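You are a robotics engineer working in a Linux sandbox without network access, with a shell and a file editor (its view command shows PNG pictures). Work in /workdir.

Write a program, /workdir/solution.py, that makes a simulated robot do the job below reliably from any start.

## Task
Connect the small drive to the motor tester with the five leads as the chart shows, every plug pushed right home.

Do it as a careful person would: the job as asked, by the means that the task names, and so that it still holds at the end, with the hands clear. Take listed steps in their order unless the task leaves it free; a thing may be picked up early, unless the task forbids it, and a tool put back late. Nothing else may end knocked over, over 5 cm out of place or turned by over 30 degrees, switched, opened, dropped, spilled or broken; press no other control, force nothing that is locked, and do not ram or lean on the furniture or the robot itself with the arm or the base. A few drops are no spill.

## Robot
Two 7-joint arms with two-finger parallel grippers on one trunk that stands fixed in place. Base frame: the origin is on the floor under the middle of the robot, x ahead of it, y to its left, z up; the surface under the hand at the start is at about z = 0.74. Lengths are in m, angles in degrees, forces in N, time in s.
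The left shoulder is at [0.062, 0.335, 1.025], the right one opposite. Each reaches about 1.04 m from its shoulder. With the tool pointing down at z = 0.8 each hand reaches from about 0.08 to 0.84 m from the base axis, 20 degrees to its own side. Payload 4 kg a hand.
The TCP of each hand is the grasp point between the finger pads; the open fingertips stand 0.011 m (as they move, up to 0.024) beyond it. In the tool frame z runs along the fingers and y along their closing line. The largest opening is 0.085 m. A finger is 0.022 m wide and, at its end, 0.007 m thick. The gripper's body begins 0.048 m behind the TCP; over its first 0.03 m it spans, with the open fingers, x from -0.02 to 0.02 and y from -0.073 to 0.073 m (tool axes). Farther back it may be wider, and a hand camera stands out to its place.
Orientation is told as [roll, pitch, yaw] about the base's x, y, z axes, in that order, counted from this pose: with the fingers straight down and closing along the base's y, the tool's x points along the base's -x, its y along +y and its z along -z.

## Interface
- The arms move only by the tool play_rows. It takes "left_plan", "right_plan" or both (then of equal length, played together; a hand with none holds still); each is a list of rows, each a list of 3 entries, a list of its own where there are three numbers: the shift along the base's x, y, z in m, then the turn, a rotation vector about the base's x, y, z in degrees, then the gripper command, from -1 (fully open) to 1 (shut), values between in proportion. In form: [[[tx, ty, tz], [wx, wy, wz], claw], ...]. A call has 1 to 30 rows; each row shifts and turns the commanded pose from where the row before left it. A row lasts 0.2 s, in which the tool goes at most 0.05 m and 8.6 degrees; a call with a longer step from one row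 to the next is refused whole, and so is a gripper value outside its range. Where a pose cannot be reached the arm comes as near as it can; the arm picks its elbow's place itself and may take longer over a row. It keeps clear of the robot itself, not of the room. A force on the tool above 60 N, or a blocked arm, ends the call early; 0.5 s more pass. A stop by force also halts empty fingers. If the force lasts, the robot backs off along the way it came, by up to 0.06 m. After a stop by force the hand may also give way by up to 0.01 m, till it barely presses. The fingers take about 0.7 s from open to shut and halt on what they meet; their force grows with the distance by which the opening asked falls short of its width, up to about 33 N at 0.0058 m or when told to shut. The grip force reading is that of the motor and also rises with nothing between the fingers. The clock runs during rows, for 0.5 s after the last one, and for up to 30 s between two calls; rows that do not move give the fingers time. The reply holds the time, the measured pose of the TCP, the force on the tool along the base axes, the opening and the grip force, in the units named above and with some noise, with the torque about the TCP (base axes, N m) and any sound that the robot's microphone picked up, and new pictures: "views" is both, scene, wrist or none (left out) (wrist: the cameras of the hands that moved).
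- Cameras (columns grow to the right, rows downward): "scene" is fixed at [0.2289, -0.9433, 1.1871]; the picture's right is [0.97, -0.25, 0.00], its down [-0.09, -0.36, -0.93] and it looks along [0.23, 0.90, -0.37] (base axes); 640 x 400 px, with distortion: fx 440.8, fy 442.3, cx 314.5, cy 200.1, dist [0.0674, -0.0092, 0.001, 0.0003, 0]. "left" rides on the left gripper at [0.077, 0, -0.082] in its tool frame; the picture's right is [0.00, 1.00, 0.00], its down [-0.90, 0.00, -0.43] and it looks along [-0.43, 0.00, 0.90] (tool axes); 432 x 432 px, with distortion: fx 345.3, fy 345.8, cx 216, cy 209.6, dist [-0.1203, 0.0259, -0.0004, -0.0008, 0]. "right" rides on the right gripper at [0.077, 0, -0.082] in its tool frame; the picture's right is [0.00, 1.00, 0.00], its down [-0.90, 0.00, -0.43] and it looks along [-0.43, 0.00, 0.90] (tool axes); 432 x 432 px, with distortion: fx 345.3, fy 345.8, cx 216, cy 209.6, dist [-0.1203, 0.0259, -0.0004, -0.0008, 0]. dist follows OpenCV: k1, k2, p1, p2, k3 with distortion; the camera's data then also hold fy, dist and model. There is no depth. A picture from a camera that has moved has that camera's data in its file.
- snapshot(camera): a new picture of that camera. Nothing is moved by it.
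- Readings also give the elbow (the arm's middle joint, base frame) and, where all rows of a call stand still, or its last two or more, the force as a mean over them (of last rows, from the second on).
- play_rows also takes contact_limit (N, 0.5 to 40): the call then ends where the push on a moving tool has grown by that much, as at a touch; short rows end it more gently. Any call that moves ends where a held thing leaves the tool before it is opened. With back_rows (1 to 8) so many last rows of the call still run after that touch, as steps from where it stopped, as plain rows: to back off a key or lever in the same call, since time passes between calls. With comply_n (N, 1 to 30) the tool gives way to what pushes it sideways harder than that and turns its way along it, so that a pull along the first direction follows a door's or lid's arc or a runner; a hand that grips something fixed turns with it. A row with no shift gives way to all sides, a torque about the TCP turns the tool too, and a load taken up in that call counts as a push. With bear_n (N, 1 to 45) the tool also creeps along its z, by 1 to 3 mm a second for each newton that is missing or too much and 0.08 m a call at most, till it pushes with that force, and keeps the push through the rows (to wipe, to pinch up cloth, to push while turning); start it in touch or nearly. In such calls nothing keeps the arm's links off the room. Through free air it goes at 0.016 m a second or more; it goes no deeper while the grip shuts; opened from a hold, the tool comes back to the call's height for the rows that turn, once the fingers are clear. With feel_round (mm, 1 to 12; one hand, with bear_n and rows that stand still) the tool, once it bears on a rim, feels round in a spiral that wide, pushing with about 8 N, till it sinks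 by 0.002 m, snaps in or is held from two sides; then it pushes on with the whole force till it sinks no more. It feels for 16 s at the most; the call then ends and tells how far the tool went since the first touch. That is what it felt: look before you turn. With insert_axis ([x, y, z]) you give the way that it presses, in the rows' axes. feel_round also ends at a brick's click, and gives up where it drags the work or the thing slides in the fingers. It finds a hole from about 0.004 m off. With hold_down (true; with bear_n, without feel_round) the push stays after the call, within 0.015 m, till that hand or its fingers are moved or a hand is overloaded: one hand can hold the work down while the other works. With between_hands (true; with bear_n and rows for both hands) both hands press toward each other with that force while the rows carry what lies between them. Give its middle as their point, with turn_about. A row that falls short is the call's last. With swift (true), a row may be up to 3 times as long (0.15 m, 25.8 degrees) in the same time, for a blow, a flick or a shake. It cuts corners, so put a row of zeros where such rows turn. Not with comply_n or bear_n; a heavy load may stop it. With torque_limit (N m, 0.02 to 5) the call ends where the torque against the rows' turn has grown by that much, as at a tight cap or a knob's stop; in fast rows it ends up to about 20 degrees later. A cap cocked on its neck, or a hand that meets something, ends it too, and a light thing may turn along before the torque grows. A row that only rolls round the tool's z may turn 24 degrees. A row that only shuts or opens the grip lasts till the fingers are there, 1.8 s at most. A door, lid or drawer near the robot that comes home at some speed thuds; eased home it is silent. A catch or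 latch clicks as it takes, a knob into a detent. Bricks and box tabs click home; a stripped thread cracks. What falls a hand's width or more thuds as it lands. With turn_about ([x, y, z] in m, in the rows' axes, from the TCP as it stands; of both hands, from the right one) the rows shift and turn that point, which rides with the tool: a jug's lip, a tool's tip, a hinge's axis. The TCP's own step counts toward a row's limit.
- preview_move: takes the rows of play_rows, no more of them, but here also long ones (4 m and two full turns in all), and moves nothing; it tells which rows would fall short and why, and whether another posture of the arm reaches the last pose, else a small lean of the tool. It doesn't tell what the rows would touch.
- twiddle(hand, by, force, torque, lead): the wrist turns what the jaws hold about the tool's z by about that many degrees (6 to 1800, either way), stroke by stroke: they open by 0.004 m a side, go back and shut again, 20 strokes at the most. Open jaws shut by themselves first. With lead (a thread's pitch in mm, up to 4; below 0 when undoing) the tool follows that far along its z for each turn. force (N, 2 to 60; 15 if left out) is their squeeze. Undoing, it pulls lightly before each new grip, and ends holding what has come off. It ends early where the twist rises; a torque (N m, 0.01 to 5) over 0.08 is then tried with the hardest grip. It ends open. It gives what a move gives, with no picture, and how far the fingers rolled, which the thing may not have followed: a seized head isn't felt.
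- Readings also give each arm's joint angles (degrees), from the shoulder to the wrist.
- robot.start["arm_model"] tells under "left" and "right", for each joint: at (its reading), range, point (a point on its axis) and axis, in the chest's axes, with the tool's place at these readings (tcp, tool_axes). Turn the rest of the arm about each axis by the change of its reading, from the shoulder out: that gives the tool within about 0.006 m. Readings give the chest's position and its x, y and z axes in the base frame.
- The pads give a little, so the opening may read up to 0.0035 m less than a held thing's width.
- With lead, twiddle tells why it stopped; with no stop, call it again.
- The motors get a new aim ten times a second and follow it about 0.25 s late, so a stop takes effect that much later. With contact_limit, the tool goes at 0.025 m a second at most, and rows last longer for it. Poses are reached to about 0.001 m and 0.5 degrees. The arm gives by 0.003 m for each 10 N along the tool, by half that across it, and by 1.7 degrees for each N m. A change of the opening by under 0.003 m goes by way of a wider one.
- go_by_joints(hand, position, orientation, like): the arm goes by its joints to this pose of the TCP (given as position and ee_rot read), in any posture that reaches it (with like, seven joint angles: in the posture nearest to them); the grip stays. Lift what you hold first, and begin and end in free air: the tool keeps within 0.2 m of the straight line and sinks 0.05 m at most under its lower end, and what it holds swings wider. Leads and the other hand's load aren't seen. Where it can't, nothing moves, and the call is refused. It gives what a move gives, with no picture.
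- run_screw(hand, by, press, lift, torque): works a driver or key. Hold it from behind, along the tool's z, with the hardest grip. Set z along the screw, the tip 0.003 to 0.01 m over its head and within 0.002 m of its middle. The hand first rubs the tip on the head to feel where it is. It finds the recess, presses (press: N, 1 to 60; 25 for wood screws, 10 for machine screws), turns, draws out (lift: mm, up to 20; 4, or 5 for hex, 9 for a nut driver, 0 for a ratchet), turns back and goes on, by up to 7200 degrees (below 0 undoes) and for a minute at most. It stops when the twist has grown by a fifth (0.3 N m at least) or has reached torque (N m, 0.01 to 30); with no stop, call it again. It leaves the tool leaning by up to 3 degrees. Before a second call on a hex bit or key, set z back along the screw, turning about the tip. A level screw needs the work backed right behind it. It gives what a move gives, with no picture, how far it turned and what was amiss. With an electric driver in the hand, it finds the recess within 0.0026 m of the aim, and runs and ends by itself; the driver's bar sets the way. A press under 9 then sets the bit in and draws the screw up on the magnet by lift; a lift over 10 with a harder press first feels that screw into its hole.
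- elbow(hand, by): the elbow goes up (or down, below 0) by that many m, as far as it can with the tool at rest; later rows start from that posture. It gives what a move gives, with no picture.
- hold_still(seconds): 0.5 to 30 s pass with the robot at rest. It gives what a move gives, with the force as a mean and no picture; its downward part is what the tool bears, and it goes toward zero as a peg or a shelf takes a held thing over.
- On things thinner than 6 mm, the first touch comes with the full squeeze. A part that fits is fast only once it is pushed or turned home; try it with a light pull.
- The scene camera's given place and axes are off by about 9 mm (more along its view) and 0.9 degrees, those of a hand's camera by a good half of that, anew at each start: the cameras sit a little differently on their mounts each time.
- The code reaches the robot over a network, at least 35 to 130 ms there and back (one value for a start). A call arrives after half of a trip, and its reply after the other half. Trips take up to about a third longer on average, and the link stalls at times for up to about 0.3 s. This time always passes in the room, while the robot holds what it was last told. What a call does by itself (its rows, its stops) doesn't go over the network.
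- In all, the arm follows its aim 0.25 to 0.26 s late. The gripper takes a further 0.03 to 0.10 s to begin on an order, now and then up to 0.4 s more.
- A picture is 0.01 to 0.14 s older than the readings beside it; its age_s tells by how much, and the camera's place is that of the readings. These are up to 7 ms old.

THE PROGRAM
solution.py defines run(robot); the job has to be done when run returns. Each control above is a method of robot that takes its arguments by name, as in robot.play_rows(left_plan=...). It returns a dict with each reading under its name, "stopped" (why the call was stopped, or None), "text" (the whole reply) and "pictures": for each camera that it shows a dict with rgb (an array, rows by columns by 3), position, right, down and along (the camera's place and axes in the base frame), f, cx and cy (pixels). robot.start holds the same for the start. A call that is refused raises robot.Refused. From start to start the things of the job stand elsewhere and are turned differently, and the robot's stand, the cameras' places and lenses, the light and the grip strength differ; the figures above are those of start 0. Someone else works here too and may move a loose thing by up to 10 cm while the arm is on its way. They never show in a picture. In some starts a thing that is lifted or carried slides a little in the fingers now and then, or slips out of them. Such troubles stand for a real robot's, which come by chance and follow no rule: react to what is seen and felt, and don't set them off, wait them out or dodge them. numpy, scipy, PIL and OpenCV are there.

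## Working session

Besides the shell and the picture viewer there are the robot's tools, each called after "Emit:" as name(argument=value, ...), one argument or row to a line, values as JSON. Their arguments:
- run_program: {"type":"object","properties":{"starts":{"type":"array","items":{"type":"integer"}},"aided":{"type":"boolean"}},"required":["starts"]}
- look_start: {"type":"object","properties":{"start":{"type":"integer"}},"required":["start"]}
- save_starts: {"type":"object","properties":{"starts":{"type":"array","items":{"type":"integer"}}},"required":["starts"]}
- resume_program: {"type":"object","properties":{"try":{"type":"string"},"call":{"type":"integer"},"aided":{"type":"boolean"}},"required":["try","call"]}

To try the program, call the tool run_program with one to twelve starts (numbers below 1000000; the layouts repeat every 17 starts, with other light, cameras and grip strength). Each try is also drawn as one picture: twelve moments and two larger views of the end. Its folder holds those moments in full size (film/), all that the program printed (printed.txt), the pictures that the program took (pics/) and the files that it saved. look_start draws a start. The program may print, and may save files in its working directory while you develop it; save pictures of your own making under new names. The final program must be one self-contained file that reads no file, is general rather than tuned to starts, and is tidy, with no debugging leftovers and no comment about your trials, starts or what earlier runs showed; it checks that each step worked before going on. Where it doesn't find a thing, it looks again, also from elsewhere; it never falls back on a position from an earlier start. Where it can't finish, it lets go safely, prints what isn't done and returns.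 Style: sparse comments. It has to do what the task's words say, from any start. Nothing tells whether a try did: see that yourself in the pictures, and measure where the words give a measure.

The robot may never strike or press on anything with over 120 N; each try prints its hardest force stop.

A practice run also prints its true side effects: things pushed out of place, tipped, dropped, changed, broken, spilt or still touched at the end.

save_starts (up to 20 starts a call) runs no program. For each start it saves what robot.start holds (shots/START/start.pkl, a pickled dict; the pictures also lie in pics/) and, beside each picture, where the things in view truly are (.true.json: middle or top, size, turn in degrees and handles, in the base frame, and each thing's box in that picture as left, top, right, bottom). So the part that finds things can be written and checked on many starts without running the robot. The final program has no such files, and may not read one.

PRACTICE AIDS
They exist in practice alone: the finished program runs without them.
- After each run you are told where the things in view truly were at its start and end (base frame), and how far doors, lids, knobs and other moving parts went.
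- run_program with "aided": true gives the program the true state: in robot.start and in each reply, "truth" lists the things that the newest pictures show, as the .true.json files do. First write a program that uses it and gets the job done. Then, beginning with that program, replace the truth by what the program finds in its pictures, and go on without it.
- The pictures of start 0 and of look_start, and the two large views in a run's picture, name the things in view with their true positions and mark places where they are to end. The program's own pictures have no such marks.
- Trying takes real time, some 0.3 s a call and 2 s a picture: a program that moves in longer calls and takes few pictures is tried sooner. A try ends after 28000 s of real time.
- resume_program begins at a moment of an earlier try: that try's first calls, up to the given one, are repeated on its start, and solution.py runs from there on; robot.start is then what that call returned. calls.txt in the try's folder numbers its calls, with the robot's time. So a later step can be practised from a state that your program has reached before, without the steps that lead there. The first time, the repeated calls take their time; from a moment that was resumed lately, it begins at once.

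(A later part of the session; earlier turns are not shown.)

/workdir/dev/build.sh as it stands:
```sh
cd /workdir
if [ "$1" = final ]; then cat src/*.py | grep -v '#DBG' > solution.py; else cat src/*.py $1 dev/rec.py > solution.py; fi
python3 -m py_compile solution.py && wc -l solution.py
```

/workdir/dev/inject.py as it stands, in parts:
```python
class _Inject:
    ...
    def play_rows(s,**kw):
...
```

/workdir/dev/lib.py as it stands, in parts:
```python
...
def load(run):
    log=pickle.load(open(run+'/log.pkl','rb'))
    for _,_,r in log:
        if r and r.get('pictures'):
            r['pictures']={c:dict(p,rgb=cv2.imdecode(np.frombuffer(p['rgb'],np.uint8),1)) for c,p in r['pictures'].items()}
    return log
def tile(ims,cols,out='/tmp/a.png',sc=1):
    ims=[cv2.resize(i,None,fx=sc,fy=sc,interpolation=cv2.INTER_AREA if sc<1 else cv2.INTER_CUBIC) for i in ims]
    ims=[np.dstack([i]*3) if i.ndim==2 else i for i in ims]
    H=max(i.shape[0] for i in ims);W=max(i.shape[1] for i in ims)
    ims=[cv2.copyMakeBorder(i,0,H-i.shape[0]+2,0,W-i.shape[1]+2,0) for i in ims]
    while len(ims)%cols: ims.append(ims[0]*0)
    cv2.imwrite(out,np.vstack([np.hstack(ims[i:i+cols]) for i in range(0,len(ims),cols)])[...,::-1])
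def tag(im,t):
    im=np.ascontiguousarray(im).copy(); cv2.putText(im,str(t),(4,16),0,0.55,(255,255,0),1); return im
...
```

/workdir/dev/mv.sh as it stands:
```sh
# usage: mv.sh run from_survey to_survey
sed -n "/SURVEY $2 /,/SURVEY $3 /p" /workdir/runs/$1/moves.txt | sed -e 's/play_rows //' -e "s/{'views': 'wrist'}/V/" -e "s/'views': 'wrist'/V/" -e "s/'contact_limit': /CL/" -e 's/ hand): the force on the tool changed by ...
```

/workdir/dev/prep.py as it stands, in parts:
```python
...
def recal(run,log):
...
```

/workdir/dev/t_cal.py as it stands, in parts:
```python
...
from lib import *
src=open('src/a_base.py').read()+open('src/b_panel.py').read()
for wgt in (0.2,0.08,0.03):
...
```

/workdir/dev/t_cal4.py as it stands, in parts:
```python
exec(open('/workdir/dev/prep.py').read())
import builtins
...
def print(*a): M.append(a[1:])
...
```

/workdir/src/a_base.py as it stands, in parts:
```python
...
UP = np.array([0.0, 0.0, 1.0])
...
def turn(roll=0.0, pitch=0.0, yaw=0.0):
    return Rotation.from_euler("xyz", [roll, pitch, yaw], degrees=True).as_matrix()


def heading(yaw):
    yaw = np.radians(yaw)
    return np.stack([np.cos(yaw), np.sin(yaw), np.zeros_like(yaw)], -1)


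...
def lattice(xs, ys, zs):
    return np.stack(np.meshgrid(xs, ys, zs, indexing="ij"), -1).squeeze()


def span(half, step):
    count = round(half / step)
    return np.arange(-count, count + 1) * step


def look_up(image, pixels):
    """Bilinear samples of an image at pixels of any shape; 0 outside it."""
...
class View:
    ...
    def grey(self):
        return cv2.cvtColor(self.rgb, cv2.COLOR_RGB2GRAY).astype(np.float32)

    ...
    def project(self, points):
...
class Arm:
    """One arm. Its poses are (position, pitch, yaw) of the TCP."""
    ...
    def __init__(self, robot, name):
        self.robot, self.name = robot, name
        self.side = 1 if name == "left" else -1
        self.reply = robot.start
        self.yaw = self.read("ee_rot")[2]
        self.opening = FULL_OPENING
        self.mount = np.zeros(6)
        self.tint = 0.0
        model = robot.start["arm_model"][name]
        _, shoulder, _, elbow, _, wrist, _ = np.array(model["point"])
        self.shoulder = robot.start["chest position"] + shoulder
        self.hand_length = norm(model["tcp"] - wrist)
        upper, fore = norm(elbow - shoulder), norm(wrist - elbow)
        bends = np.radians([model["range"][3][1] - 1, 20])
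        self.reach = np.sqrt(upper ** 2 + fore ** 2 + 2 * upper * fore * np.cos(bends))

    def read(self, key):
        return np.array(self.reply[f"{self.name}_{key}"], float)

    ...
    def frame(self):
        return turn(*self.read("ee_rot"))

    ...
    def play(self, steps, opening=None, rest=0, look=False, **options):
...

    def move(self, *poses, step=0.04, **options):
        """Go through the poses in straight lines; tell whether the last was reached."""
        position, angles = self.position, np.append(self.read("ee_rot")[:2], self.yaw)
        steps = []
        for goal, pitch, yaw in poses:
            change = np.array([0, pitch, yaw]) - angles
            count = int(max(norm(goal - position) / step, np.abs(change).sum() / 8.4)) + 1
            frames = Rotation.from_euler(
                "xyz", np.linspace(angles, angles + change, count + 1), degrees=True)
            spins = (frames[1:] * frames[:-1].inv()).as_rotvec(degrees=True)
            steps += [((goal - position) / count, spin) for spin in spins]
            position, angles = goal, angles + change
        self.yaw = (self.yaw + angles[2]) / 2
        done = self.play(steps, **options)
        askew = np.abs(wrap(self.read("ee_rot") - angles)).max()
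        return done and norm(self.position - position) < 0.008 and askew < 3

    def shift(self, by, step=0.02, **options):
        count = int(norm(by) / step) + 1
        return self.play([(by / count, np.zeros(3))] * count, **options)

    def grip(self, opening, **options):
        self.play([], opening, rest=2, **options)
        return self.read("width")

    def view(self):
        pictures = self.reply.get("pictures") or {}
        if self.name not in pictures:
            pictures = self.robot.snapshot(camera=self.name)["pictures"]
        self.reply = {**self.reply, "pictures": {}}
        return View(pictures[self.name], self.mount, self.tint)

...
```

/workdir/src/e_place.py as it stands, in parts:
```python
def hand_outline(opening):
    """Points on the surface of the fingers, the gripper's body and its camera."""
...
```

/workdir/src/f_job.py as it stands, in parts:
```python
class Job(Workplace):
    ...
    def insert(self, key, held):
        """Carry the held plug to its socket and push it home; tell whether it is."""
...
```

View /tmp/a.png

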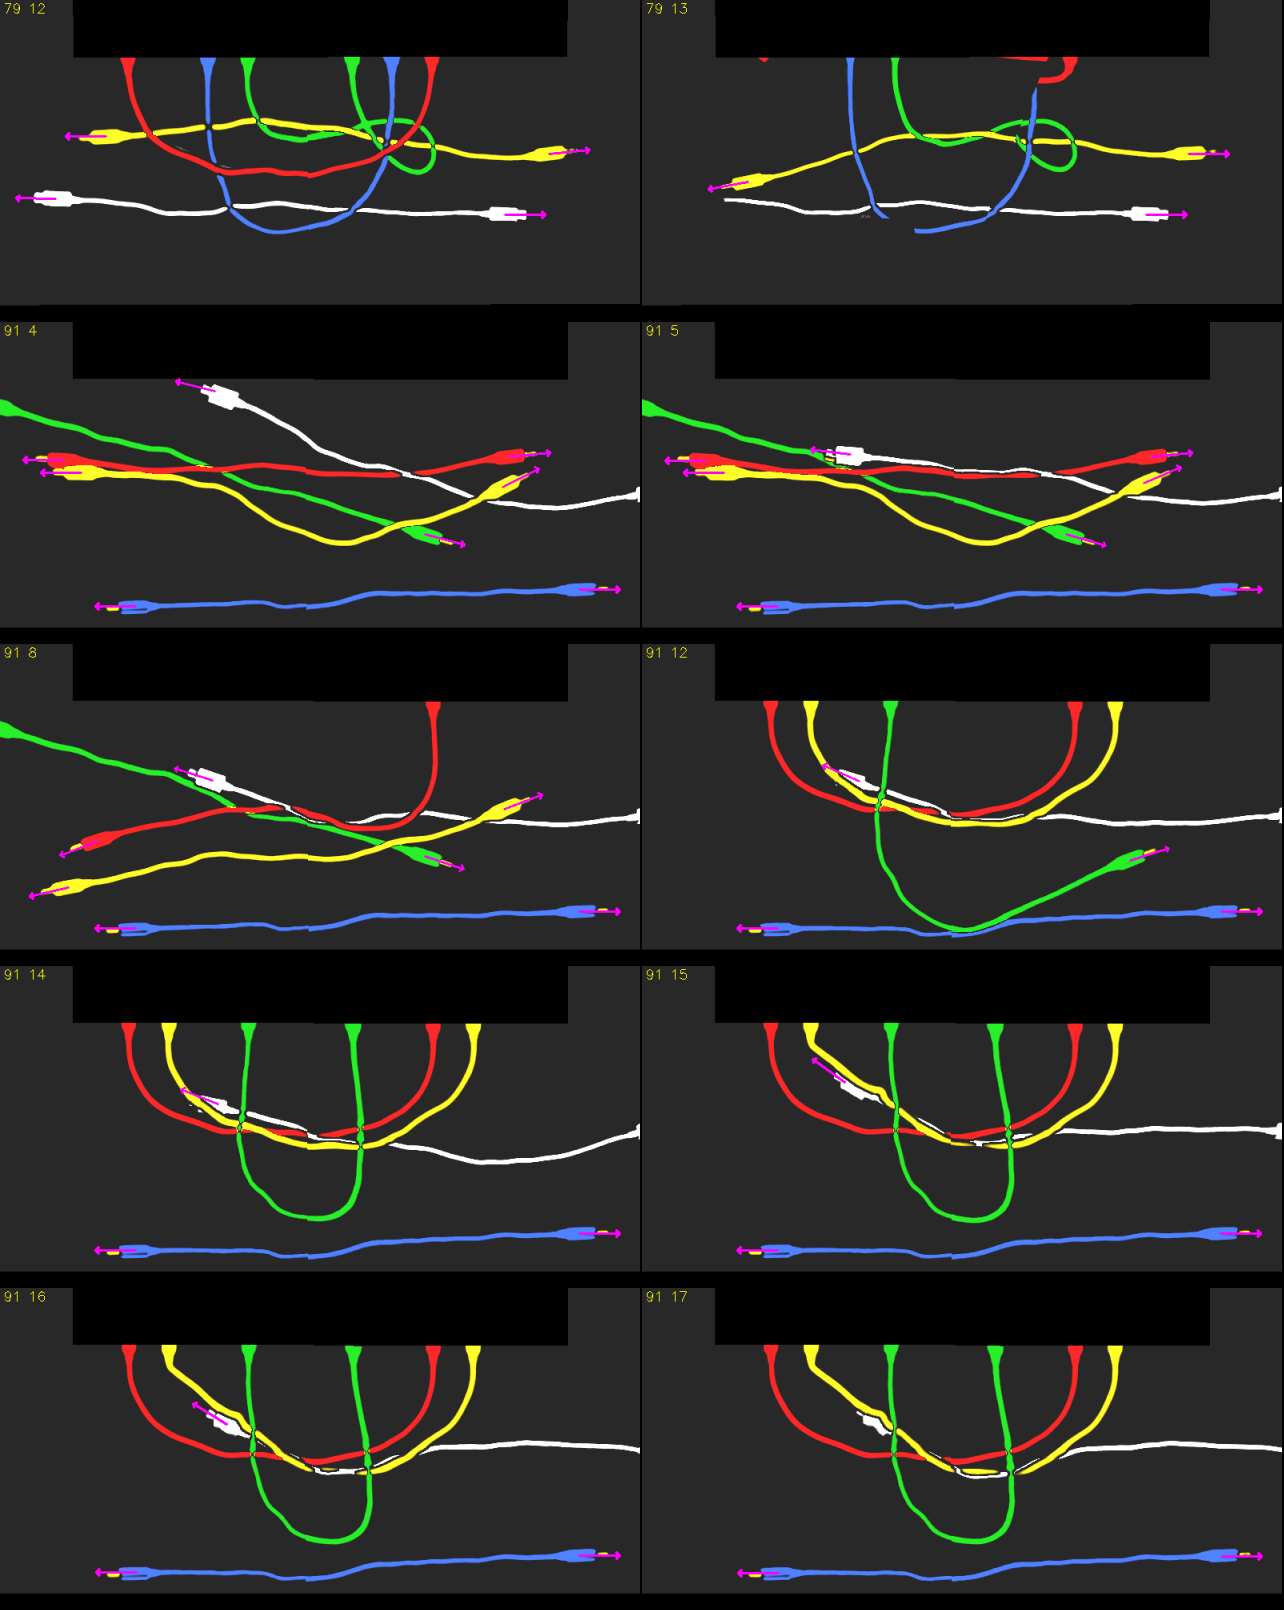

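```bash
cd /workdir && python3 - <<'EOF'
import sys,re; sys.path.insert(0,'dev')
from lib import *
ims=[]
for run,rounds in [('runs/014_start82',(13,15,18,23,26,29)),('runs/014_start101',(14,)),('runs/014_start91',(14,))]:
    log=load(run); txt=open(run+'/moves.txt').read()
    for n in rounds:
        part=txt.split(f'SURVEY {n} ')[1].split('SURVEY')[0]
        idx=[int(l.split()[0]) for l in part.split('\n') if "'views'" in l][:3]
        for i in idx[1:]:
            r=log[i][2]; p=list(r['pictures'].values())[0]
            c=(216,290) if i==idx[1] else (216,270)
            ims.append(tag(cv2.resize(p['rgb'][c[1]-90:c[1]+90,c[0]-70:c[0]+70],None,fx=2,fy=2,interpolation=cv2.INTER_CUBIC),f'{run[-3:]} {n} {i}'))
            if i!=idx[1]: print(run,n,r['right_width'],[{k:t[k] for k in t if k not in('name','box','size')} for t in r['truth'] if t['name']=='white plug' and t['centre'][1]<-0.1])
tile(ims,5)
EOF
```

```text
runs/014_start82 15 0.0152 [{'centre': [0.523, -0.24, 0.798], 'yaw': -2.0, 'tilt': 97, 'foot_top_z': [0.786, 0.81]}]
runs/014_start82 18 0.015 [{'centre': [0.522, -0.239, 0.799], 'yaw': 1.0, 'tilt': 98, 'foot_top_z': [0.787, 0.812]}]
runs/014_start82 23 0.0148 [{'centre': [0.518, -0.239, 0.794], 'yaw': 0.0, 'tilt': 84, 'foot_top_z': [0.783, 0.805]}]
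runs/014_start101 14 0.0154 [{'centre': [0.571, -0.241, 0.8], 'yaw': -4.0, 'tilt': 97, 'foot_top_z': [0.789, 0.812]}]
```

View /tmp/a.png

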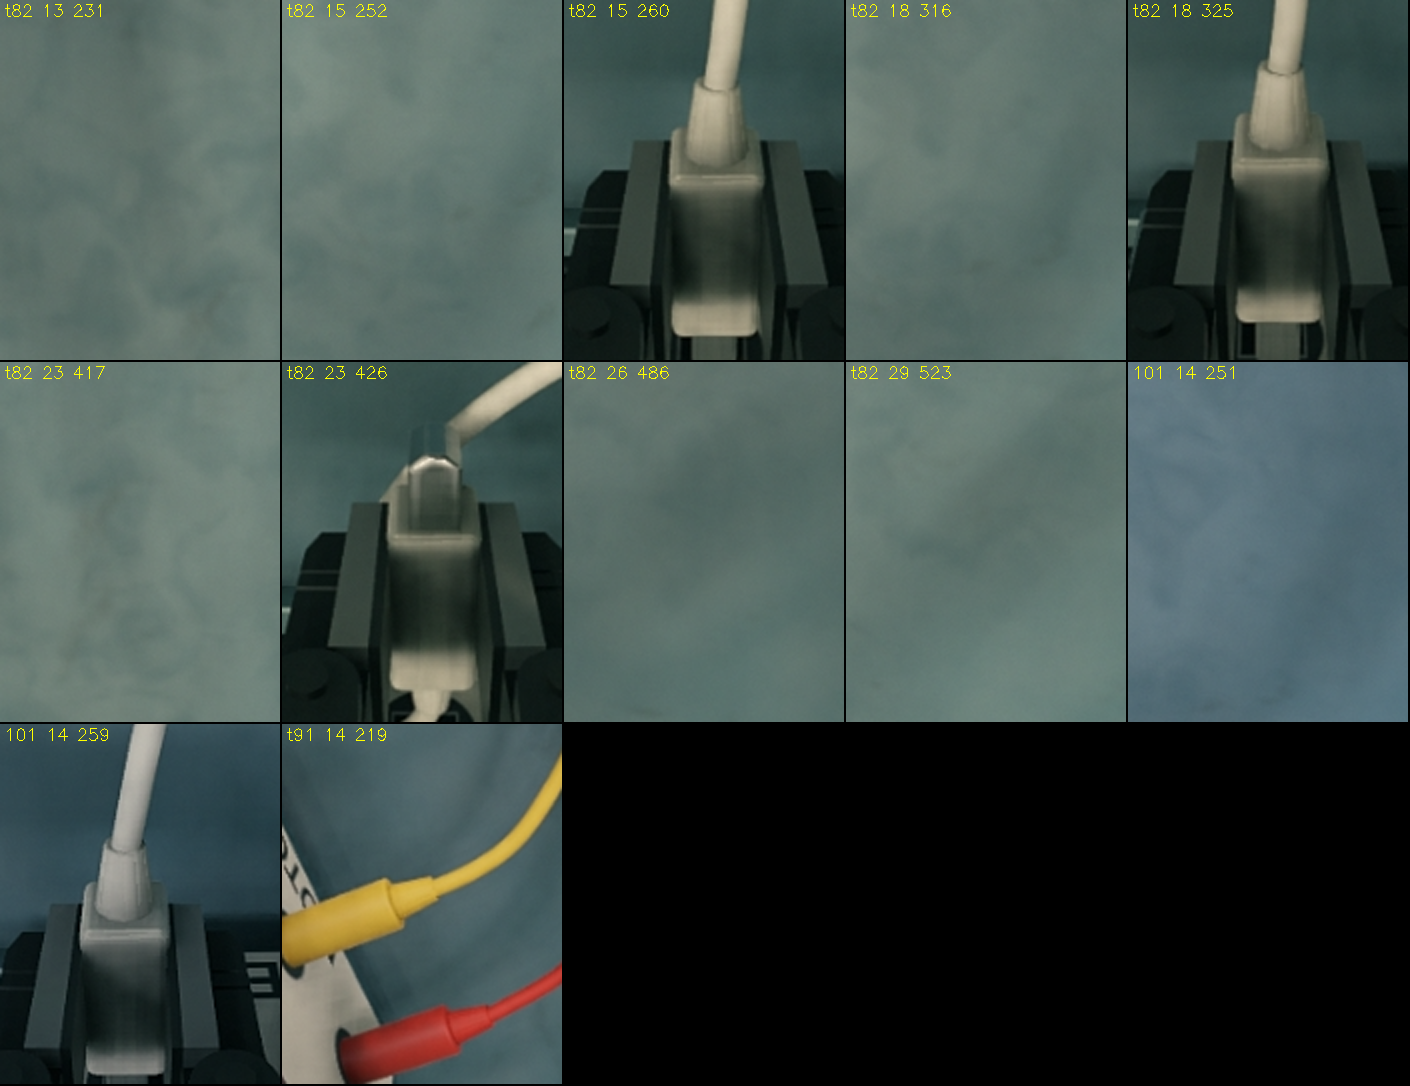

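```bash
cd /workdir && python3 - <<'EOF'
exec(open('/workdir/dev/prep.py').read())
ims=[]
for run,rounds in [('runs/014_start82',(13,15,17,18,22,23,26,29)),('runs/014_start101',(13,14,18)),('runs/014_start91',(14,))]:
    log=load(run); txt=open(run+'/moves.txt').read()
    for n in rounds:
        part=txt.split(f'SURVEY {n} ')[1].split('SURVEY')[0]
        i=[int(l.split()[0]) for l in part.split('\n') if "'views'" in l][1]
        r=log[i][2]; p=list(r['pictures'].values())[0]; c=(250,110)
        ims.append(tag(cv2.resize(p['rgb'][c[1]-75:c[1]+75,c[0]-130:c[0]+10],None,fx=2,fy=2,interpolation=cv2.INTER_CUBIC),f'{run[-3:]} {n} {i}'))
C=recal(run,log); pn,m,vs=C['right']
for v in vs[:3]:
    ims.append(look_up(v.rgb,v.project(pn.sockets[4]+lattice(0,-span(0.014,0.0001),-span(0.014,0.0001)).swapaxes(0,1))))
    ims[-1]=np.uint8(255*(ims[-1]/255)**0.5)
tile(ims,5)
EOF
```

```text
(no output)
```

View /tmp/a.png

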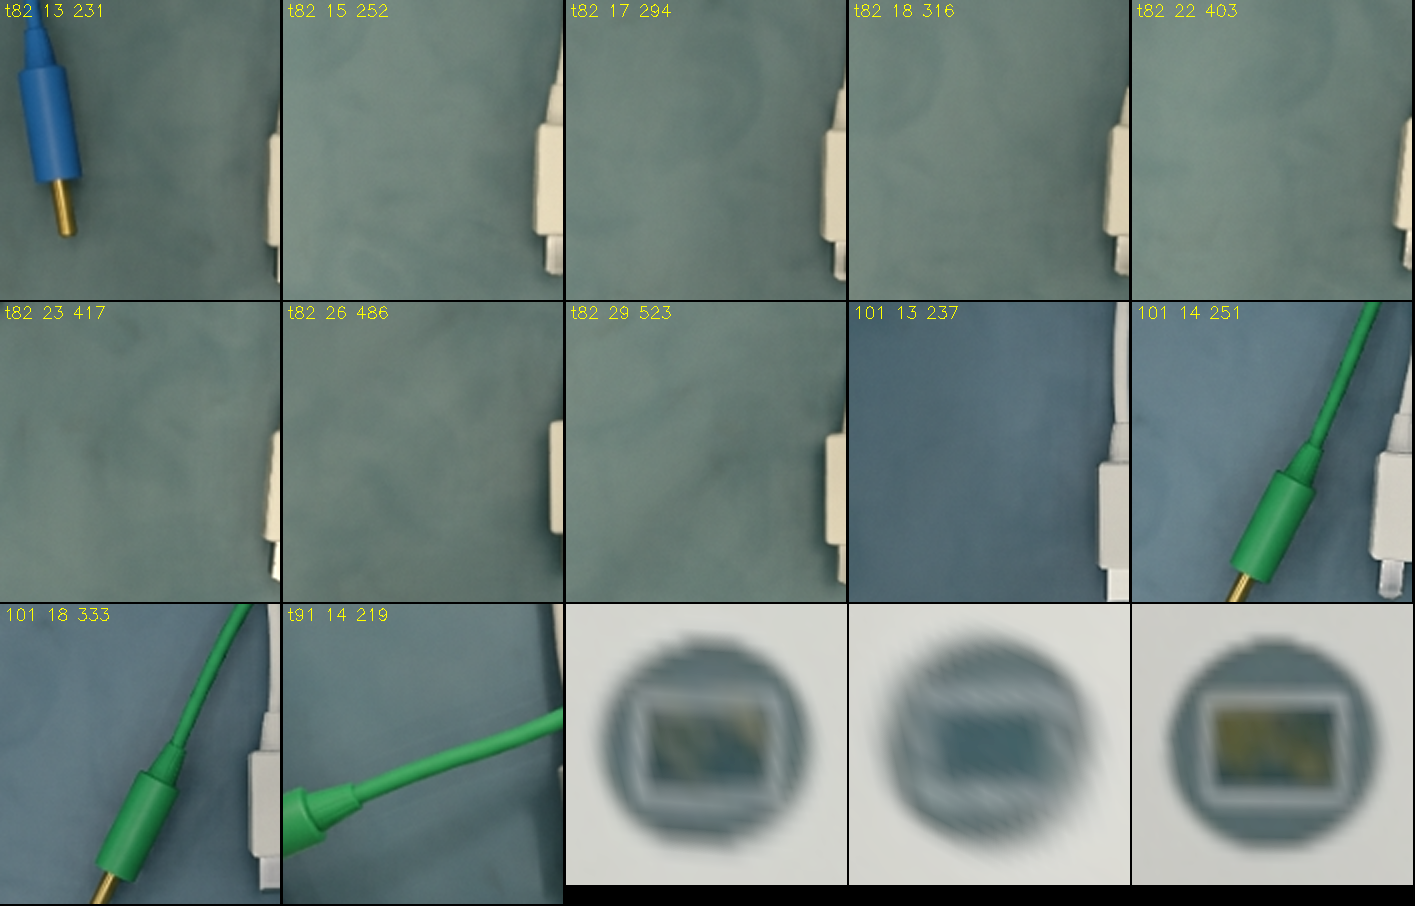

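```bash
cd /workdir && sh dev/mv.sh 014_start91 14 15 300 | head -24; python3 - <<'EOF'
import re,glob,numpy as np
W=[]
for run in sorted(glob.glob('runs/01[034]*')):
    for part in open(run+'/moves.txt').read().split('SURVEY'):
        if "next ('white'" in part and 'way_in' in part:
            w=[float(x) for x in re.findall(r'\] (0\.\d+) \[',part.split('way_in')[1])]
            g=[x for x in w if x<0.0205][:2]
            if len(g)==2 and g[1]>0.01: W.append(g)
W=np.array(W); print(np.sort(W[:,0])[[0,1,2,3,4,5,6,7,8,9,10,11,12,30,-1]]); print(np.sort(W[:,1])[[0,1,2,3,4,5,6,7,8,9,10,11,12,30,-1]])
EOF
sh dev/mv.sh 014_start82 15 16 120 | sed -n 4,14p;  sed -n 250,262p runs/014_start82/calls.txt | cut -c1-150
```

```text
>>> SURVEY 14 edge 0.316 missing []  
>>> order ('white', 'blue') 0.19
>>> next ('white', 0) [0.5074 0.1779 0.7471] 68
218 470.6 (5) V l [0.5016, 0.2397, 0.8822] [0.0, 12.0, 68.0] [-0.4, 0.4, -0.2] 0.0852 
219 472.4 (3) V l [0.5552, 0.2161, 0.8802] [0.0, 12.0, 68.0] [-0.2, 1.0, 0.8] 0.0852 
>>> inspect [1.43 1.49] [0.88 0.87 0.76 0.72] [err [-0.1  0.8  2.1] dyaw 0.0 pitch 0.1 tilt 90]
>>> way_in 0.06 0.0
220 474.9 (3)  l [0.5011, 0.1822, 0.8776] [-0.2, 0.1, 77.8] [-0.1, -0.2, 0.6] 0.023 
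221 476.3 (3)  l [0.5019, 0.1842, 0.7983] [0.0, 0.1, 78.3] [1.0, -0.3, 0.1] 0.023 
222 477.3 (3) {CL5} l [0.5025, 0.1813, 0.7873] [0.3, -0.1, 77.8] [0.3, 0.2, -0.4] 0.023 
223 479.1 (9) {CL5} l [0.5024, 0.1835, 0.7711] [0.2, -0.2, 78.3] [2.3, 0.8, 1.2] 0.023 
224 479.8 (4)  l [0.5021, 0.1843, 0.7695] [0.2, -0.2, 78.3] [0.4, 0.3, 2.3] 0.023 
225 485.6 (25)  l [0.5019, 0.1843, 0.7695] [0.2, -0.3, 78.2] [1.0, 0.8, 2.8] 0.0182 
226 487.2 (9)  l [0.506, 0.188, 0.876] [-0.2, -0.2, 78.2] [3.3, 2.9, -3.1] 0.0182 
227 490.4 (14)  l [0.5536, 0.1256, 0.819] [2.3, 0.2, 1.6] [-3.5, 27.4, 1.4] 0.0192 
228 491.5 (5)  l [0.551, 0.1337, 0.8697] [2.6, 1.3, 2.1] [-1.6, 32.2, -17.7] 0.0192 
229 494.7 (16)  l [0.5044, 0.1553, 0.8203] [-2.6, -1.7, 76.1] [-0.4, 1.7, 0.0] 0.0184 
230 496.0 (6) {CL3} l [0.5034, 0.1583, 0.8117] [-1.8, -1.1, 76.2] [-9.1, 5.0, -0.3] 0.0184 ['row 1 (left touch']
231 498.0 (11)  l [0.503, 0.1583, 0.8121] [-2.0, -1.3, 76.2] [-0.4, 0.9, -0.1] 0.0263 
232 499.0 (2)  l [0.5033, 0.1581, 0.8394] [-2.0, -1.3, 76.3] [-1.0, -0.1, 0.0] 0.0263 
233 500.3 (1)  l [0.5033, 0.1582, 0.8394] [-2.0, -1.3, 76.2] [-0.4, 0.1, -0.4] 0.0603 
234 501.3 (1)  l [0.5012, 0.159, 0.8801] [-2.1, -1.3, 76.3] [-0.2, 0.1, 0.4] 0.0603 
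235 504.5 (4)  l [0.4188, 0.2907, 1.1466] [-0.2, 3.1, 2.9] [-0.1, -0.4, 0.2] 0.085 
236 snapshot None (1)  ['taken']
[0.0146 0.0147 0.0147 0.0147 0.0148 0.0149 0.015  0.015  0.0151 0.0152
 0.0164 0.0165 0.0165 0.0168 0.0182]
[0.0146 0.0147 0.0147 0.0147 0.0148 0.0149 0.015  0.015  0.0151 0.0152
 0.0164 0.0165 0.0165 0.0167 0.0182]
251 512.2 (5) V r [0.5386, -0.4113, 0.8818] [-0.1, 12.0, -69.9] [-0.3, 0.3, -0.1] 0.0849 
252 514.0 (3) V r [0.4882, -0.4302, 0.8805] [-0.1, 12.1, -69.9] [-1.2, 0.1, -0.3] 0.0849 
>>> inspect [1.5 1.5] [0.83 0.85 0.81 0.83] [err [-0.3  0.7 -2.3] dyaw -25.8 pitch 7.1 tilt 90]
>>> way_in 0.0 0.0
253 516.7 (3)  r [0.4906, -0.3645, 0.8806] [0.3, 0.0, -71.0] [-0.2, 0.0, -0.4] 0.0238 
254 518.0 (2)  r [0.4905, -0.3635, 0.7962] [-0.4, -0.1, -70.5] [-0.1, 0.2, -0.3] 0.0238 
255 519.1 (1) {CL5} r [0.4903, -0.3628, 0.7824] [0.1, 0.2, -71.0] [0.0, -0.3, 0.3] 0.0238 
256 520.9 (2) {CL5} r [0.4908, -0.364, 0.7639] [0.4, -0.2, -71.0] [-0.6, -0.2, 0.6] 0.0238 
257 522.3 (2)  r [0.4906, -0.364, 0.7641] [0.3, -0.2, -71.0] [-0.4, -0.3, 1.1] 0.0148 
258 523.9 (8)  r [0.4904, -0.3637, 0.8821] [0.4, -0.2, -71.0] [0.2, 0.9, -1.2] 0.0148 
259 527.1 (14)  r [0.5043, -0.2407, 0.8098] [-0.3, -7.1, 0.1] [0.4, -0.7, -0.3] 0.0152 
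250 506.8 s snapshot
251 512.2 s play_rows
252 514.0 s play_rows
253 516.7 s play_rows
254 518.0 s play_rows
255 519.1 s play_rows
256 520.9 s play_rows
257 522.3 s play_rows
258 523.9 s play_rows
259 527.1 s play_rows
260 528.9 s play_rows
261 529.8 s play_rows
262 531.4 s play_rows
```

```bash
cd /workdir && cat > solution.py <<'EOF'
import numpy as np
Z=[0,0,0]
def run(robot):
    yaw=np.radians(robot.start['right_ee_rot'][2]); side=np.array([-np.sin(yaw),np.cos(yaw),0]); up=np.array([0,0,1.])
    def go(by,op,n=2,**kw):
        r=robot.play_rows(right_plan=[[(np.array(by)/n).tolist(),Z,1-2*op/0.085]]*n,**kw)
        print(r['right_position'],r['right_contact_force'],r['right_width'],r['stopped'],[(t['centre'],t['yaw'],t.get('tilt')) for t in r.get('truth') or [] if t['name']=='white plug' and t['centre'][1]<0] if kw.get('views') else '')
        return r
    for way in (-1,1,1,1):
        go(Z,0.03); go(0.0125*up,0.06,3)
        go(way*0.042*side,0.06,8,views='wrist')
        go(-way*0.023*side,0.06); go(-0.0125*up,0.04,3,contact_limit=4); go(Z,0,views='wrist')
EOF
```

```text
(no output)
```

Emit:
resume_program(
  try="014_start82",
  call=257,
  aided=true,
)

```text
start 82: the program ran to its end; ended at 556 s after 24 calls; force stops 0; side effects: hookup white b is still touched; picture: runs/015_start82/film.png
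truly, at the start (base frame, m): blue lead middle [0.284, 0.023, 0.743]; blue plug middle [0.27, 0.304, 0.747], turned 3.0 degrees; blue plug middle [0.298, -0.259, 0.747], turned -177.0 degrees; white lead middle [0.424, -0.055, 0.744]; white plug middle [0.469, 0.22, 0.748], turned -15.0 degrees; white plug middle [0.387, -0.332, 0.747], turned 172.0 degrees; red lead middle [0.39, 0.108, 0.743]; red plug middle [0.392, 0.39, 0.747], turned 0.0 degrees; red plug middle [0.388, -0.174, 0.747], turned 180.0 degrees; green lead middle [0.545, -0.117, 0.743]; green plug middle [0.547, 0.165, 0.747], turned -1.0 degrees; green plug middle [0.542, -0.399, 0.747], turned 179.0 degrees; yellow lead middle [0.458, 0.02, 0.743]; yellow plug middle [0.451, 0.301, 0.747], turned -6.0 degrees; yellow plug middle [0.466, -0.261, 0.747], turned -179.0 degrees
truly, at the end (base frame, m): blue lead middle [0.272, 0.01, 0.743]; blue plug middle [0.316, 0.275, 0.747], turned -26.0 degrees; blue plug middle [0.299, -0.267, 0.747], turned -179.0 degrees; white lead middle [0.451, -0.104, 0.754]; white plug middle [0.543, 0.061, 0.796], turned -91.0 degrees; white plug middle [0.528, -0.354, 0.748], turned -28.0 degrees; red lead middle [0.445, 0.037, 0.765]; red plug middle [0.546, 0.24, 0.796], turned -89.0 degrees; red plug middle [0.546, -0.15, 0.796], turned -90.0 degrees; green lead middle [0.436, -0.015, 0.773]; green plug middle [0.546, 0.105, 0.796], turned 91.0 degrees; green plug middle [0.546, -0.06, 0.796], turned -90.0 degrees; yellow lead middle [0.446, -0.002, 0.767]; yellow plug middle [0.546, 0.195, 0.796], turned -90.0 degrees; yellow plug middle [0.546, -0.195, 0.796], turned -90.0 degrees
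[0.4903, -0.3639, 0.7644] [-0.6, -0.5, -0.9] 0.0303 None 
[0.4923, -0.3651, 0.7763] [0.4, 0.1, -0.4] 0.0601 None 
[0.4518, -0.3788, 0.7763] [0.6, 0.7, 0.1] 0.0601 None [([0.492, -0.369, 0.748], -133.0, 90)]
[0.4741, -0.3706, 0.7767] [-0.1, -0.5, 0.0] 0.0601 None 
[0.4748, -0.3704, 0.7775] [1.2, 0.5, 2.3] 0.0403 stopped in row 2 (right hand): the force on the tool changed by as much as was asked; the commanded pose now lies on the row's line, as far along as the tool got 
[0.4739, -0.3714, 0.7808] [-0.5, 0.5, 0.9] 0.0 stopped in row 2 (right hand): the held thing left the tool; the commanded pose is now the measured one [([0.482, -0.371, 0.748], 163.0, 90)]
[0.4739, -0.3714, 0.7807] [-0.4, 0.0, -0.5] 0.03 None 
[0.4746, -0.3706, 0.7919] [-0.1, 0.4, 0.5] 0.06 None 
[0.515, -0.3568, 0.7927] [1.0, 0.3, 0.7] 0.06 None [([0.491, -0.368, 0.748], -133.0, 90)]
[0.4932, -0.3641, 0.7924] [0.2, -0.4, 0.9] 0.06 None 
[0.4936, -0.3653, 0.7797] [-0.6, -0.4, -0.1] 0.0399 None 
[0.4939, -0.3651, 0.7807] [-0.6, 1.4, 2.1] 0.0 None [([0.5, -0.365, 0.748], -37.0, 90)]
[0.4938, -0.3652, 0.7802] [0.3, -1.4, 2.4] 0.0303 None 
[0.4937, -0.3648, 0.7929] [-1.1, -0.5, 0.1] 0.0598 None 
[0.5327, -0.3512, 0.7936] [0.6, 0.6, -0.3] 0.0598 None [([0.516, -0.36, 0.748], -127.0, 90)]
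[0.5117, -0.3596, 0.7941] [-0.8, 0.3, -0.4] 0.0598 None 
[0.5117, -0.3595, 0.7804] [0.1, 0.2, 0.0] 0.04 None 
[0.5117, -0.3594, 0.7809] [0.1, 0.6, 1.7] 0.0001 None [([0.514, -0.361, 0.748], 1.0, 90)]
[0.5115, -0.3595, 0.7806] [-0.4, 2.0, 0.7] 0.0302 None 
[0.512, -0.3592, 0.7932] [-0.3, -0.9, -0.1] 0.06 None 
[0.5514, -0.346, 0.7933] [0.2, 0.0, 0.2] 0.06 None [([0.514, -0.361, 0.748], -127.0, 90)]
[0.5299, -0.3523, 0.7942] [0.0, -0.4, -0.5] 0.06 None 
[0.5292, -0.3527, 0.7803] [-0.3, -1.0, 0.2] 0.04 None 
[0.529, -0.3527, 0.7808] [0.1, 0.0, 1.2] 0.0 None [([0.528, -0.354, 0.748], -4.0, 90)]
```

```bash
cd /workdir && python3 - <<'EOF'
s=open('solution.py').read()
s=s[:s.index('    for way in')]+'''    for way in (-1,1,1,1,-1):
        go(Z,0.034); go(0.011*up,0.034,3)
        go(way*0.026*side,0.034,8,views='wrist')
        go(-0.011*up,0.034,3,contact_limit=4); go(Z,0,views='wrist')
'''
open('solution.py','w').write(s)
EOF
```

```text
(no output)
```

Emit:
resume_program(
  try="014_start82",
  call=257,
  aided=true,
)

```text
start 82: the program ran to its end; ended at 559 s after 25 calls; force stops 0; side effects: hookup white b is still touched; picture: runs/016_start82/film.png
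truly, at the start (base frame, m): blue lead middle [0.284, 0.023, 0.743]; blue plug middle [0.27, 0.304, 0.747], turned 3.0 degrees; blue plug middle [0.298, -0.259, 0.747], turned -177.0 degrees; white lead middle [0.424, -0.055, 0.744]; white plug middle [0.469, 0.22, 0.748], turned -15.0 degrees; white plug middle [0.387, -0.332, 0.747], turned 172.0 degrees; red lead middle [0.39, 0.108, 0.743]; red plug middle [0.392, 0.39, 0.747], turned 0.0 degrees; red plug middle [0.388, -0.174, 0.747], turned 180.0 degrees; green lead middle [0.545, -0.117, 0.743]; green plug middle [0.547, 0.165, 0.747], turned -1.0 degrees; green plug middle [0.542, -0.399, 0.747], turned 179.0 degrees; yellow lead middle [0.458, 0.02, 0.743]; yellow plug middle [0.451, 0.301, 0.747], turned -6.0 degrees; yellow plug middle [0.466, -0.261, 0.747], turned -179.0 degrees
truly, at the end (base frame, m): blue lead middle [0.272, 0.01, 0.743]; blue plug middle [0.316, 0.275, 0.747], turned -26.0 degrees; blue plug middle [0.299, -0.267, 0.747], turned -179.0 degrees; white lead middle [0.452, -0.101, 0.754]; white plug middle [0.543, 0.061, 0.796], turned -91.0 degrees; white plug middle [0.517, -0.357, 0.749], turned -86.0 degrees; red lead middle [0.444, 0.037, 0.765]; red plug middle [0.546, 0.24, 0.796], turned -89.0 degrees; red plug middle [0.546, -0.15, 0.796], turned -90.0 degrees; green lead middle [0.435, -0.014, 0.773]; green plug middle [0.546, 0.105, 0.796], turned 91.0 degrees; green plug middle [0.546, -0.06, 0.796], turned -90.0 degrees; yellow lead middle [0.446, -0.001, 0.767]; yellow plug middle [0.546, 0.195, 0.796], turned -90.0 degrees; yellow plug middle [0.546, -0.195, 0.796], turned -90.0 degrees
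[0.4903, -0.3639, 0.7644] [-0.6, -0.5, -0.9] 0.0343 None 
[0.492, -0.3649, 0.7751] [0.4, 0.1, -0.4] 0.0343 None 
[0.4669, -0.3737, 0.7754] [0.1, -0.2, 0.2] 0.0343 None [([0.477, -0.372, 0.748], -139.0, 90)]
[0.4663, -0.3733, 0.7634] [0.0, -0.2, -0.6] 0.0343 None 
[0.4661, -0.3733, 0.7645] [-0.3, 0.8, 0.4] 0.0152 None [([0.466, -0.374, 0.749], -143.0, 90)]
[0.4661, -0.3731, 0.7637] [-0.2, 1.1, -0.3] 0.034 None 
[0.4664, -0.3734, 0.7752] [0.3, -0.4, 0.0] 0.034 None 
[0.4916, -0.3641, 0.7761] [-0.2, 0.0, 0.1] 0.034 None [([0.484, -0.37, 0.749], -158.0, 90)]
[0.4916, -0.3629, 0.7642] [0.2, -1.2, -0.3] 0.034 None 
[0.4916, -0.363, 0.7645] [-0.3, 0.2, 1.6] 0.015 None [([0.493, -0.367, 0.749], -48.0, 90)]
[0.4915, -0.363, 0.7645] [0.7, -0.8, -0.2] 0.0338 None 
[0.4921, -0.3637, 0.7756] [1.1, -0.4, -0.2] 0.0338 None 
[0.5169, -0.3537, 0.775] [0.4, -0.3, 0.2] 0.0338 None [([0.512, -0.361, 0.749], -151.0, 90)]
[0.5168, -0.3541, 0.7644] [-0.4, -1.1, -0.5] 0.0338 None 
[0.5167, -0.3541, 0.7645] [-0.6, 0.1, 0.7] 0.0147 None [([0.518, -0.358, 0.749], -118.0, 90)]
[0.5167, -0.3541, 0.7645] [0.0, -0.2, 0.4] 0.0343 None 
[0.5174, -0.3547, 0.7757] [0.2, 0.2, 0.5] 0.0343 None 
[0.5421, -0.3459, 0.7763] [0.9, 0.1, 0.5] 0.0343 None [([0.537, -0.349, 0.749], -143.0, 90)]
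[0.5412, -0.3456, 0.7644] [0.1, 0.1, 0.2] 0.0343 None 
[0.5412, -0.3457, 0.7647] [-0.1, 0.6, 0.3] 0.0153 None [([0.542, -0.347, 0.749], -162.0, 90)]
[0.5412, -0.3457, 0.7647] [0.2, -0.1, 0.2] 0.034 None 
[0.5406, -0.3455, 0.7758] [0.2, 0.2, 0.6] 0.034 None 
[0.5159, -0.3557, 0.7756] [-0.2, -0.3, 0.7] 0.034 None [([0.524, -0.355, 0.748], -125.0, 90)]
[0.5167, -0.3548, 0.7651] [-0.2, 0.5, -0.3] 0.034 None 
[0.5166, -0.355, 0.765] [-1.0, 0.2, -1.2] 0.0151 None [([0.517, -0.357, 0.749], -86.0, 90)]
```

```bash
cd /workdir && python3 - <<'EOF'
s=open('solution.py').read()
s=s[:s.index('    for way in')]+'''    fw=np.array([np.cos(yaw),np.sin(yaw),0]); P=np.array(robot.start['right_position']); R=[robot.start]
    def to(p,op,n=3,**kw): R[0]=go(p-R[0]['right_position'],op,n,**kw); return R[0]
    for way in (0.012,0.012,-0.012,0.02):
        to(P,0.03); to(P+0.03*up,0.03); q=P-0.043*fw
        to(q+0.03*up,0); to(q,0,10,contact_limit=2.5)
        R[0]=go(way*side,0,4,bear_n=4); to(q+0.03*up+way*side,0)
        r=to(P+0.04*up,0.04,views='wrist')
        t=[t for t in r['truth'] if t['name']=='white plug' and t['centre'][1]<0][0]
        P=np.append(t['centre'][:2],P[2])-0.004*fw
        to(P+0.03*up,0.04); to(P,0.04,contact_limit=4); R[0]=go(Z,0); print('^^^',way)
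'''
s=s.replace("        print(r['right_position']","        if kw.get('views') or by is Z: print(r['right_position']")
open('solution.py','w').write(s)
EOF
```

```text
(no output)
```

Emit:
resume_program(
  try="014_start82",
  call=257,
  aided=true,
)

```text
start 82: the program ran to its end; ended at 582 s after 40 calls; force stops 0; side effects: hookup white b is still touched; picture: runs/017_start82/film.png
truly, at the start (base frame, m): blue lead middle [0.284, 0.023, 0.743]; blue plug middle [0.27, 0.304, 0.747], turned 3.0 degrees; blue plug middle [0.298, -0.259, 0.747], turned -177.0 degrees; white lead middle [0.424, -0.055, 0.744]; white plug middle [0.469, 0.22, 0.748], turned -15.0 degrees; white plug middle [0.387, -0.332, 0.747], turned 172.0 degrees; red lead middle [0.39, 0.108, 0.743]; red plug middle [0.392, 0.39, 0.747], turned 0.0 degrees; red plug middle [0.388, -0.174, 0.747], turned 180.0 degrees; green lead middle [0.545, -0.117, 0.743]; green plug middle [0.547, 0.165, 0.747], turned -1.0 degrees; green plug middle [0.542, -0.399, 0.747], turned 179.0 degrees; yellow lead middle [0.458, 0.02, 0.743]; yellow plug middle [0.451, 0.301, 0.747], turned -6.0 degrees; yellow plug middle [0.466, -0.261, 0.747], turned -179.0 degrees
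truly, at the end (base frame, m): blue lead middle [0.272, 0.01, 0.743]; blue plug middle [0.316, 0.275, 0.747], turned -26.0 degrees; blue plug middle [0.299, -0.267, 0.747], turned -179.0 degrees; white lead middle [0.458, -0.102, 0.754]; white plug middle [0.543, 0.061, 0.796], turned -91.0 degrees; white plug middle [0.533, -0.355, 0.749], turned -68.0 degrees; red lead middle [0.445, 0.036, 0.765]; red plug middle [0.546, 0.24, 0.796], turned -89.0 degrees; red plug middle [0.546, -0.15, 0.796], turned -90.0 degrees; green lead middle [0.436, -0.016, 0.773]; green plug middle [0.546, 0.105, 0.796], turned 91.0 degrees; green plug middle [0.546, -0.06, 0.796], turned -90.0 degrees; yellow lead middle [0.447, -0.002, 0.766]; yellow plug middle [0.546, 0.195, 0.796], turned -90.0 degrees; yellow plug middle [0.546, -0.195, 0.796], turned -90.0 degrees
[0.4904, -0.3632, 0.8023] [-0.3, 0.6, -0.8] 0.0399 None [([0.51, -0.363, 0.748], -126.0, 90)]
[0.5077, -0.3581, 0.7642] [0.0, 0.1, 0.8] 0.0153 None 
^^^ 0.012
[0.5086, -0.3593, 0.8038] [-1.0, -0.8, 0.2] 0.0401 None [([0.525, -0.357, 0.748], -122.0, 90)]
[0.5232, -0.3529, 0.7644] [0.1, -0.3, 1.3] 0.0151 None 
^^^ 0.012
[0.5246, -0.3533, 0.8054] [-1.3, -0.4, 0.2] 0.04 None [([0.507, -0.363, 0.748], -127.0, 90)]
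[0.5055, -0.3595, 0.7647] [0.3, 0.2, 0.4] 0.0149 None 
^^^ -0.012
[0.5038, -0.3596, 0.8053] [0.5, -1.0, -0.1] 0.0402 None [([0.532, -0.354, 0.748], -118.0, 90)]
[0.5311, -0.3484, 0.7644] [0.0, 0.2, 0.0] 0.0148 None 
^^^ 0.02
```

```bash
cd /workdir && python3 - <<'EOF'
import pickle
log=pickle.load(open('runs/014_start82/log.pkl','rb'))
src=open('src/a_base.py').read()+open('src/e_place.py').read()
src=src.replace("def move(self, *poses, step=0.04, **options):","def move(self, *poses, step=0.04, roll=0.0, **options):").replace("np.array([0, pitch, yaw]) - angles","np.array([roll, pitch, yaw]) - angles")
src=src.replace('robot.start["arm_model"]',repr(log[0][2]['arm_model']))
src+='''
def run(robot):
    arm=Arm(robot,'right'); arm.opening=0
    for roll,pitch in [(55,10),(-55,10),(55,10),(55,10),(55,10)]:
        P=arm.position; arm.shift(0.11*UP); spot=np.array([0.40,-0.31,0.88])
        low=spot.copy(); low[2]=0.741-(hand_outline(0.02)@turn(roll,pitch).T)[:,2].min()
        print(arm.move((spot,0,0)),arm.move((spot,pitch,0),roll=roll),arm.move((low+0.02*UP,pitch,0),roll=roll),arm.move((low,pitch,0),roll=roll,contact_limit=3,look=True),arm.position,arm.read('ee_rot'),arm.read('elbow'))
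        arm.play([(0.004*UP,np.zeros(3))],0.024,rest=2)
        arm.shift(0.03*arm.frame[:,2],0.01,look=True)
        arm.move((spot,pitch,0),roll=roll); arm.move((spot,0,0),opening=0.085,look=True)
        t=[t for t in arm.reply['truth'] if t['name']=='white plug' and t['centre'][1]<0][0]
        l=arm.view(); c=np.array(t['centre']); yaws=span(90,3)
        b=look_up(l.grey(),l.project(c+heading(yaws)[:,None]*span(0.026,0.002)[:,None])).mean(1); yaw=yaws[b>b.max()-6].mean()
        P=np.append(c[:2],0.7645)-0.004*heading(yaw)
        arm.move((P+0.03*UP,0,yaw),opening=0.04); arm.move((P,0,yaw),contact_limit=4)
        print(roll,t['centre'],t['yaw'],yaw,'width',arm.grip(0))
'''
open('solution.py','w').write(src)
EOF
```

```text
(no output)
```

Emit:
resume_program(
  try="014_start82",
  call=257,
  aided=true,
)

```text
start 82: the program ran to its end; ended at 627 s after 60 calls; force stops 0; side effects: hookup white b is still touched; picture: runs/018_start82/film.png
truly, at the start (base frame, m): blue lead middle [0.284, 0.023, 0.743]; blue plug middle [0.27, 0.304, 0.747], turned 3.0 degrees; blue plug middle [0.298, -0.259, 0.747], turned -177.0 degrees; white lead middle [0.424, -0.055, 0.744]; white plug middle [0.469, 0.22, 0.748], turned -15.0 degrees; white plug middle [0.387, -0.332, 0.747], turned 172.0 degrees; red lead middle [0.39, 0.108, 0.743]; red plug middle [0.392, 0.39, 0.747], turned 0.0 degrees; red plug middle [0.388, -0.174, 0.747], turned 180.0 degrees; green lead middle [0.545, -0.117, 0.743]; green plug middle [0.547, 0.165, 0.747], turned -1.0 degrees; green plug middle [0.542, -0.399, 0.747], turned 179.0 degrees; yellow lead middle [0.458, 0.02, 0.743]; yellow plug middle [0.451, 0.301, 0.747], turned -6.0 degrees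; yellow plug middle [0.466, -0.261, 0.747], turned -179.0 degrees
truly, at the end (base frame, m): blue lead middle [0.272, 0.01, 0.743]; blue plug middle [0.316, 0.275, 0.747], turned -26.0 degrees; blue plug middle [0.299, -0.267, 0.747], turned -179.0 degrees; white lead middle [0.412, -0.099, 0.754]; white plug middle [0.543, 0.061, 0.796], turned -91.0 degrees; white plug middle [0.404, -0.338, 0.751], turned 150.0 degrees; red lead middle [0.443, 0.034, 0.766]; red plug middle [0.546, 0.24, 0.796], turned -89.0 degrees; green lead middle [0.433, -0.016, 0.774]; green plug middle [0.546, 0.105, 0.796], turned 92.0 degrees; green plug middle [0.546, -0.06, 0.796], turned -90.0 degrees; yellow lead middle [0.444, -0.001, 0.768]; yellow plug middle [0.546, 0.195, 0.796], turned -90.0 degrees
True True True True [ 0.4006 -0.3099  0.7704] [55.  10.1  0.1] [ 0.1724 -0.7346  1.0015]
55 [0.411, -0.336, 0.751] 50.0 -40.5 width 0.0149
True True True True [ 0.3986 -0.309   0.769 ] [-54.7   9.9  -0.1] [ 0.4451 -0.2587  1.1841]
-55 [0.393, -0.349, 0.749] 45.0 -45.0 width 0.0153
True True True True [ 0.4001 -0.3109  0.7712] [54.9 10.2 -0.1] [ 0.1735 -0.7369  1.0026]
55 [0.407, -0.339, 0.75] 61.0 -28.5 width 0.0153
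True True True True [ 0.4011 -0.3102  0.7701] [54.9 10.  -0.2] [ 0.1745 -0.7342  1.0041]
55 [0.407, -0.338, 0.75] 64.0 -25.5 width 0.0154
True True True True [ 0.4    -0.3113  0.7693] [55.1  9.8  0.1] [ 0.173  -0.7364  0.9987]
55 [0.404, -0.338, 0.75] 63.0 -27.0 width 0.0148
```

View /workdir/runs/018_start82/film.png

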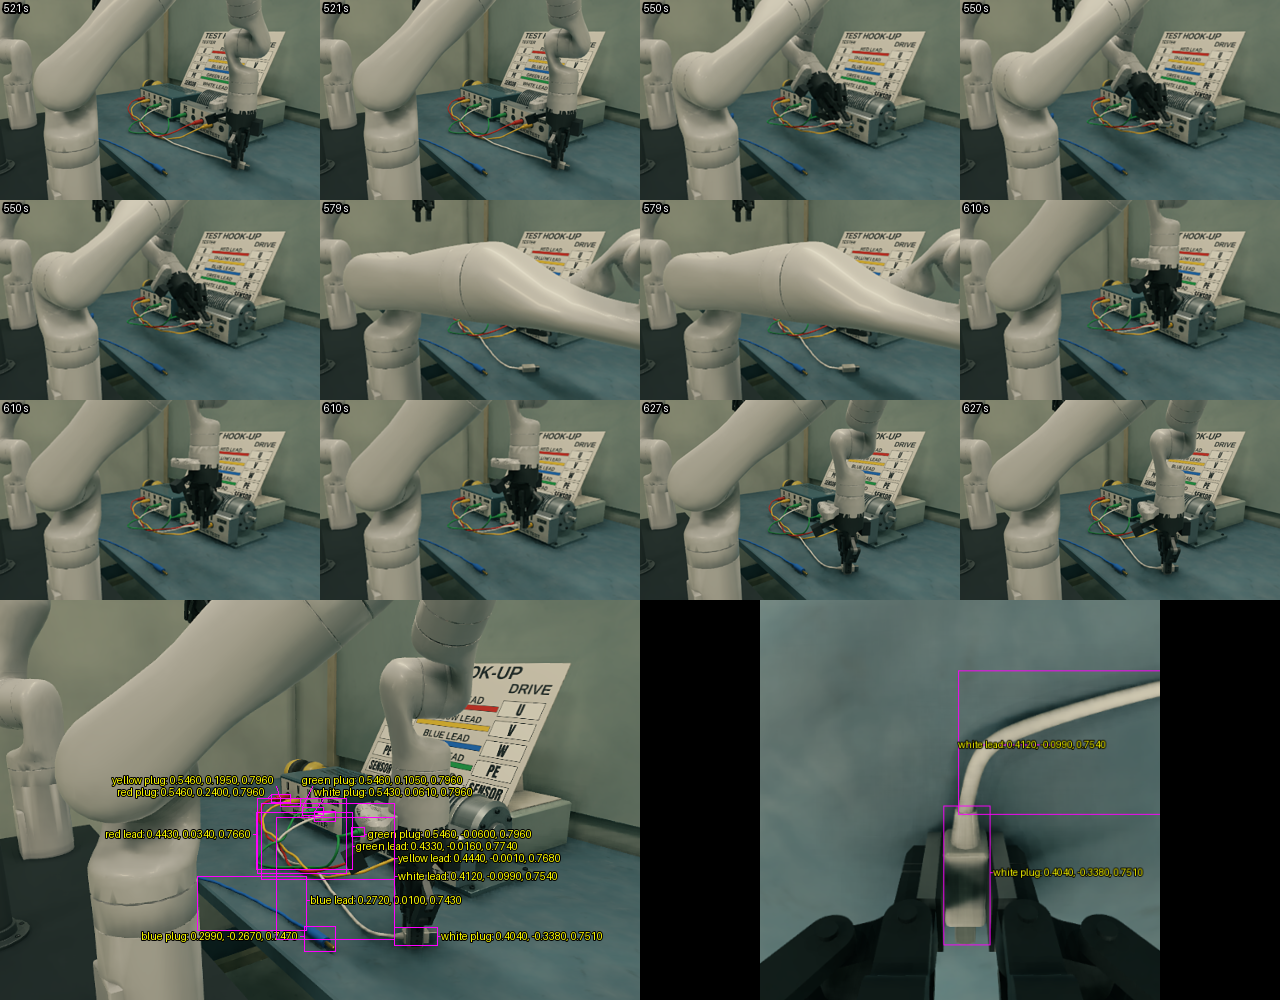

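```bash
cd /workdir && cp solution.py dev/x_lean.py && sh dev/build.sh final && ls runs/018_start82/pics | head -20
```

```text
1259 solution.py
305_right.json
305_right.png
307_right.json
307_right.png
309_right.json
309_right.png
318_right.json
318_right.png
320_right.json
320_right.png
322_right.json
322_right.png
330_right.json
330_right.png
332_right.json
332_right.png
335_right.json
335_right.png
343_right.json
343_right.png
```

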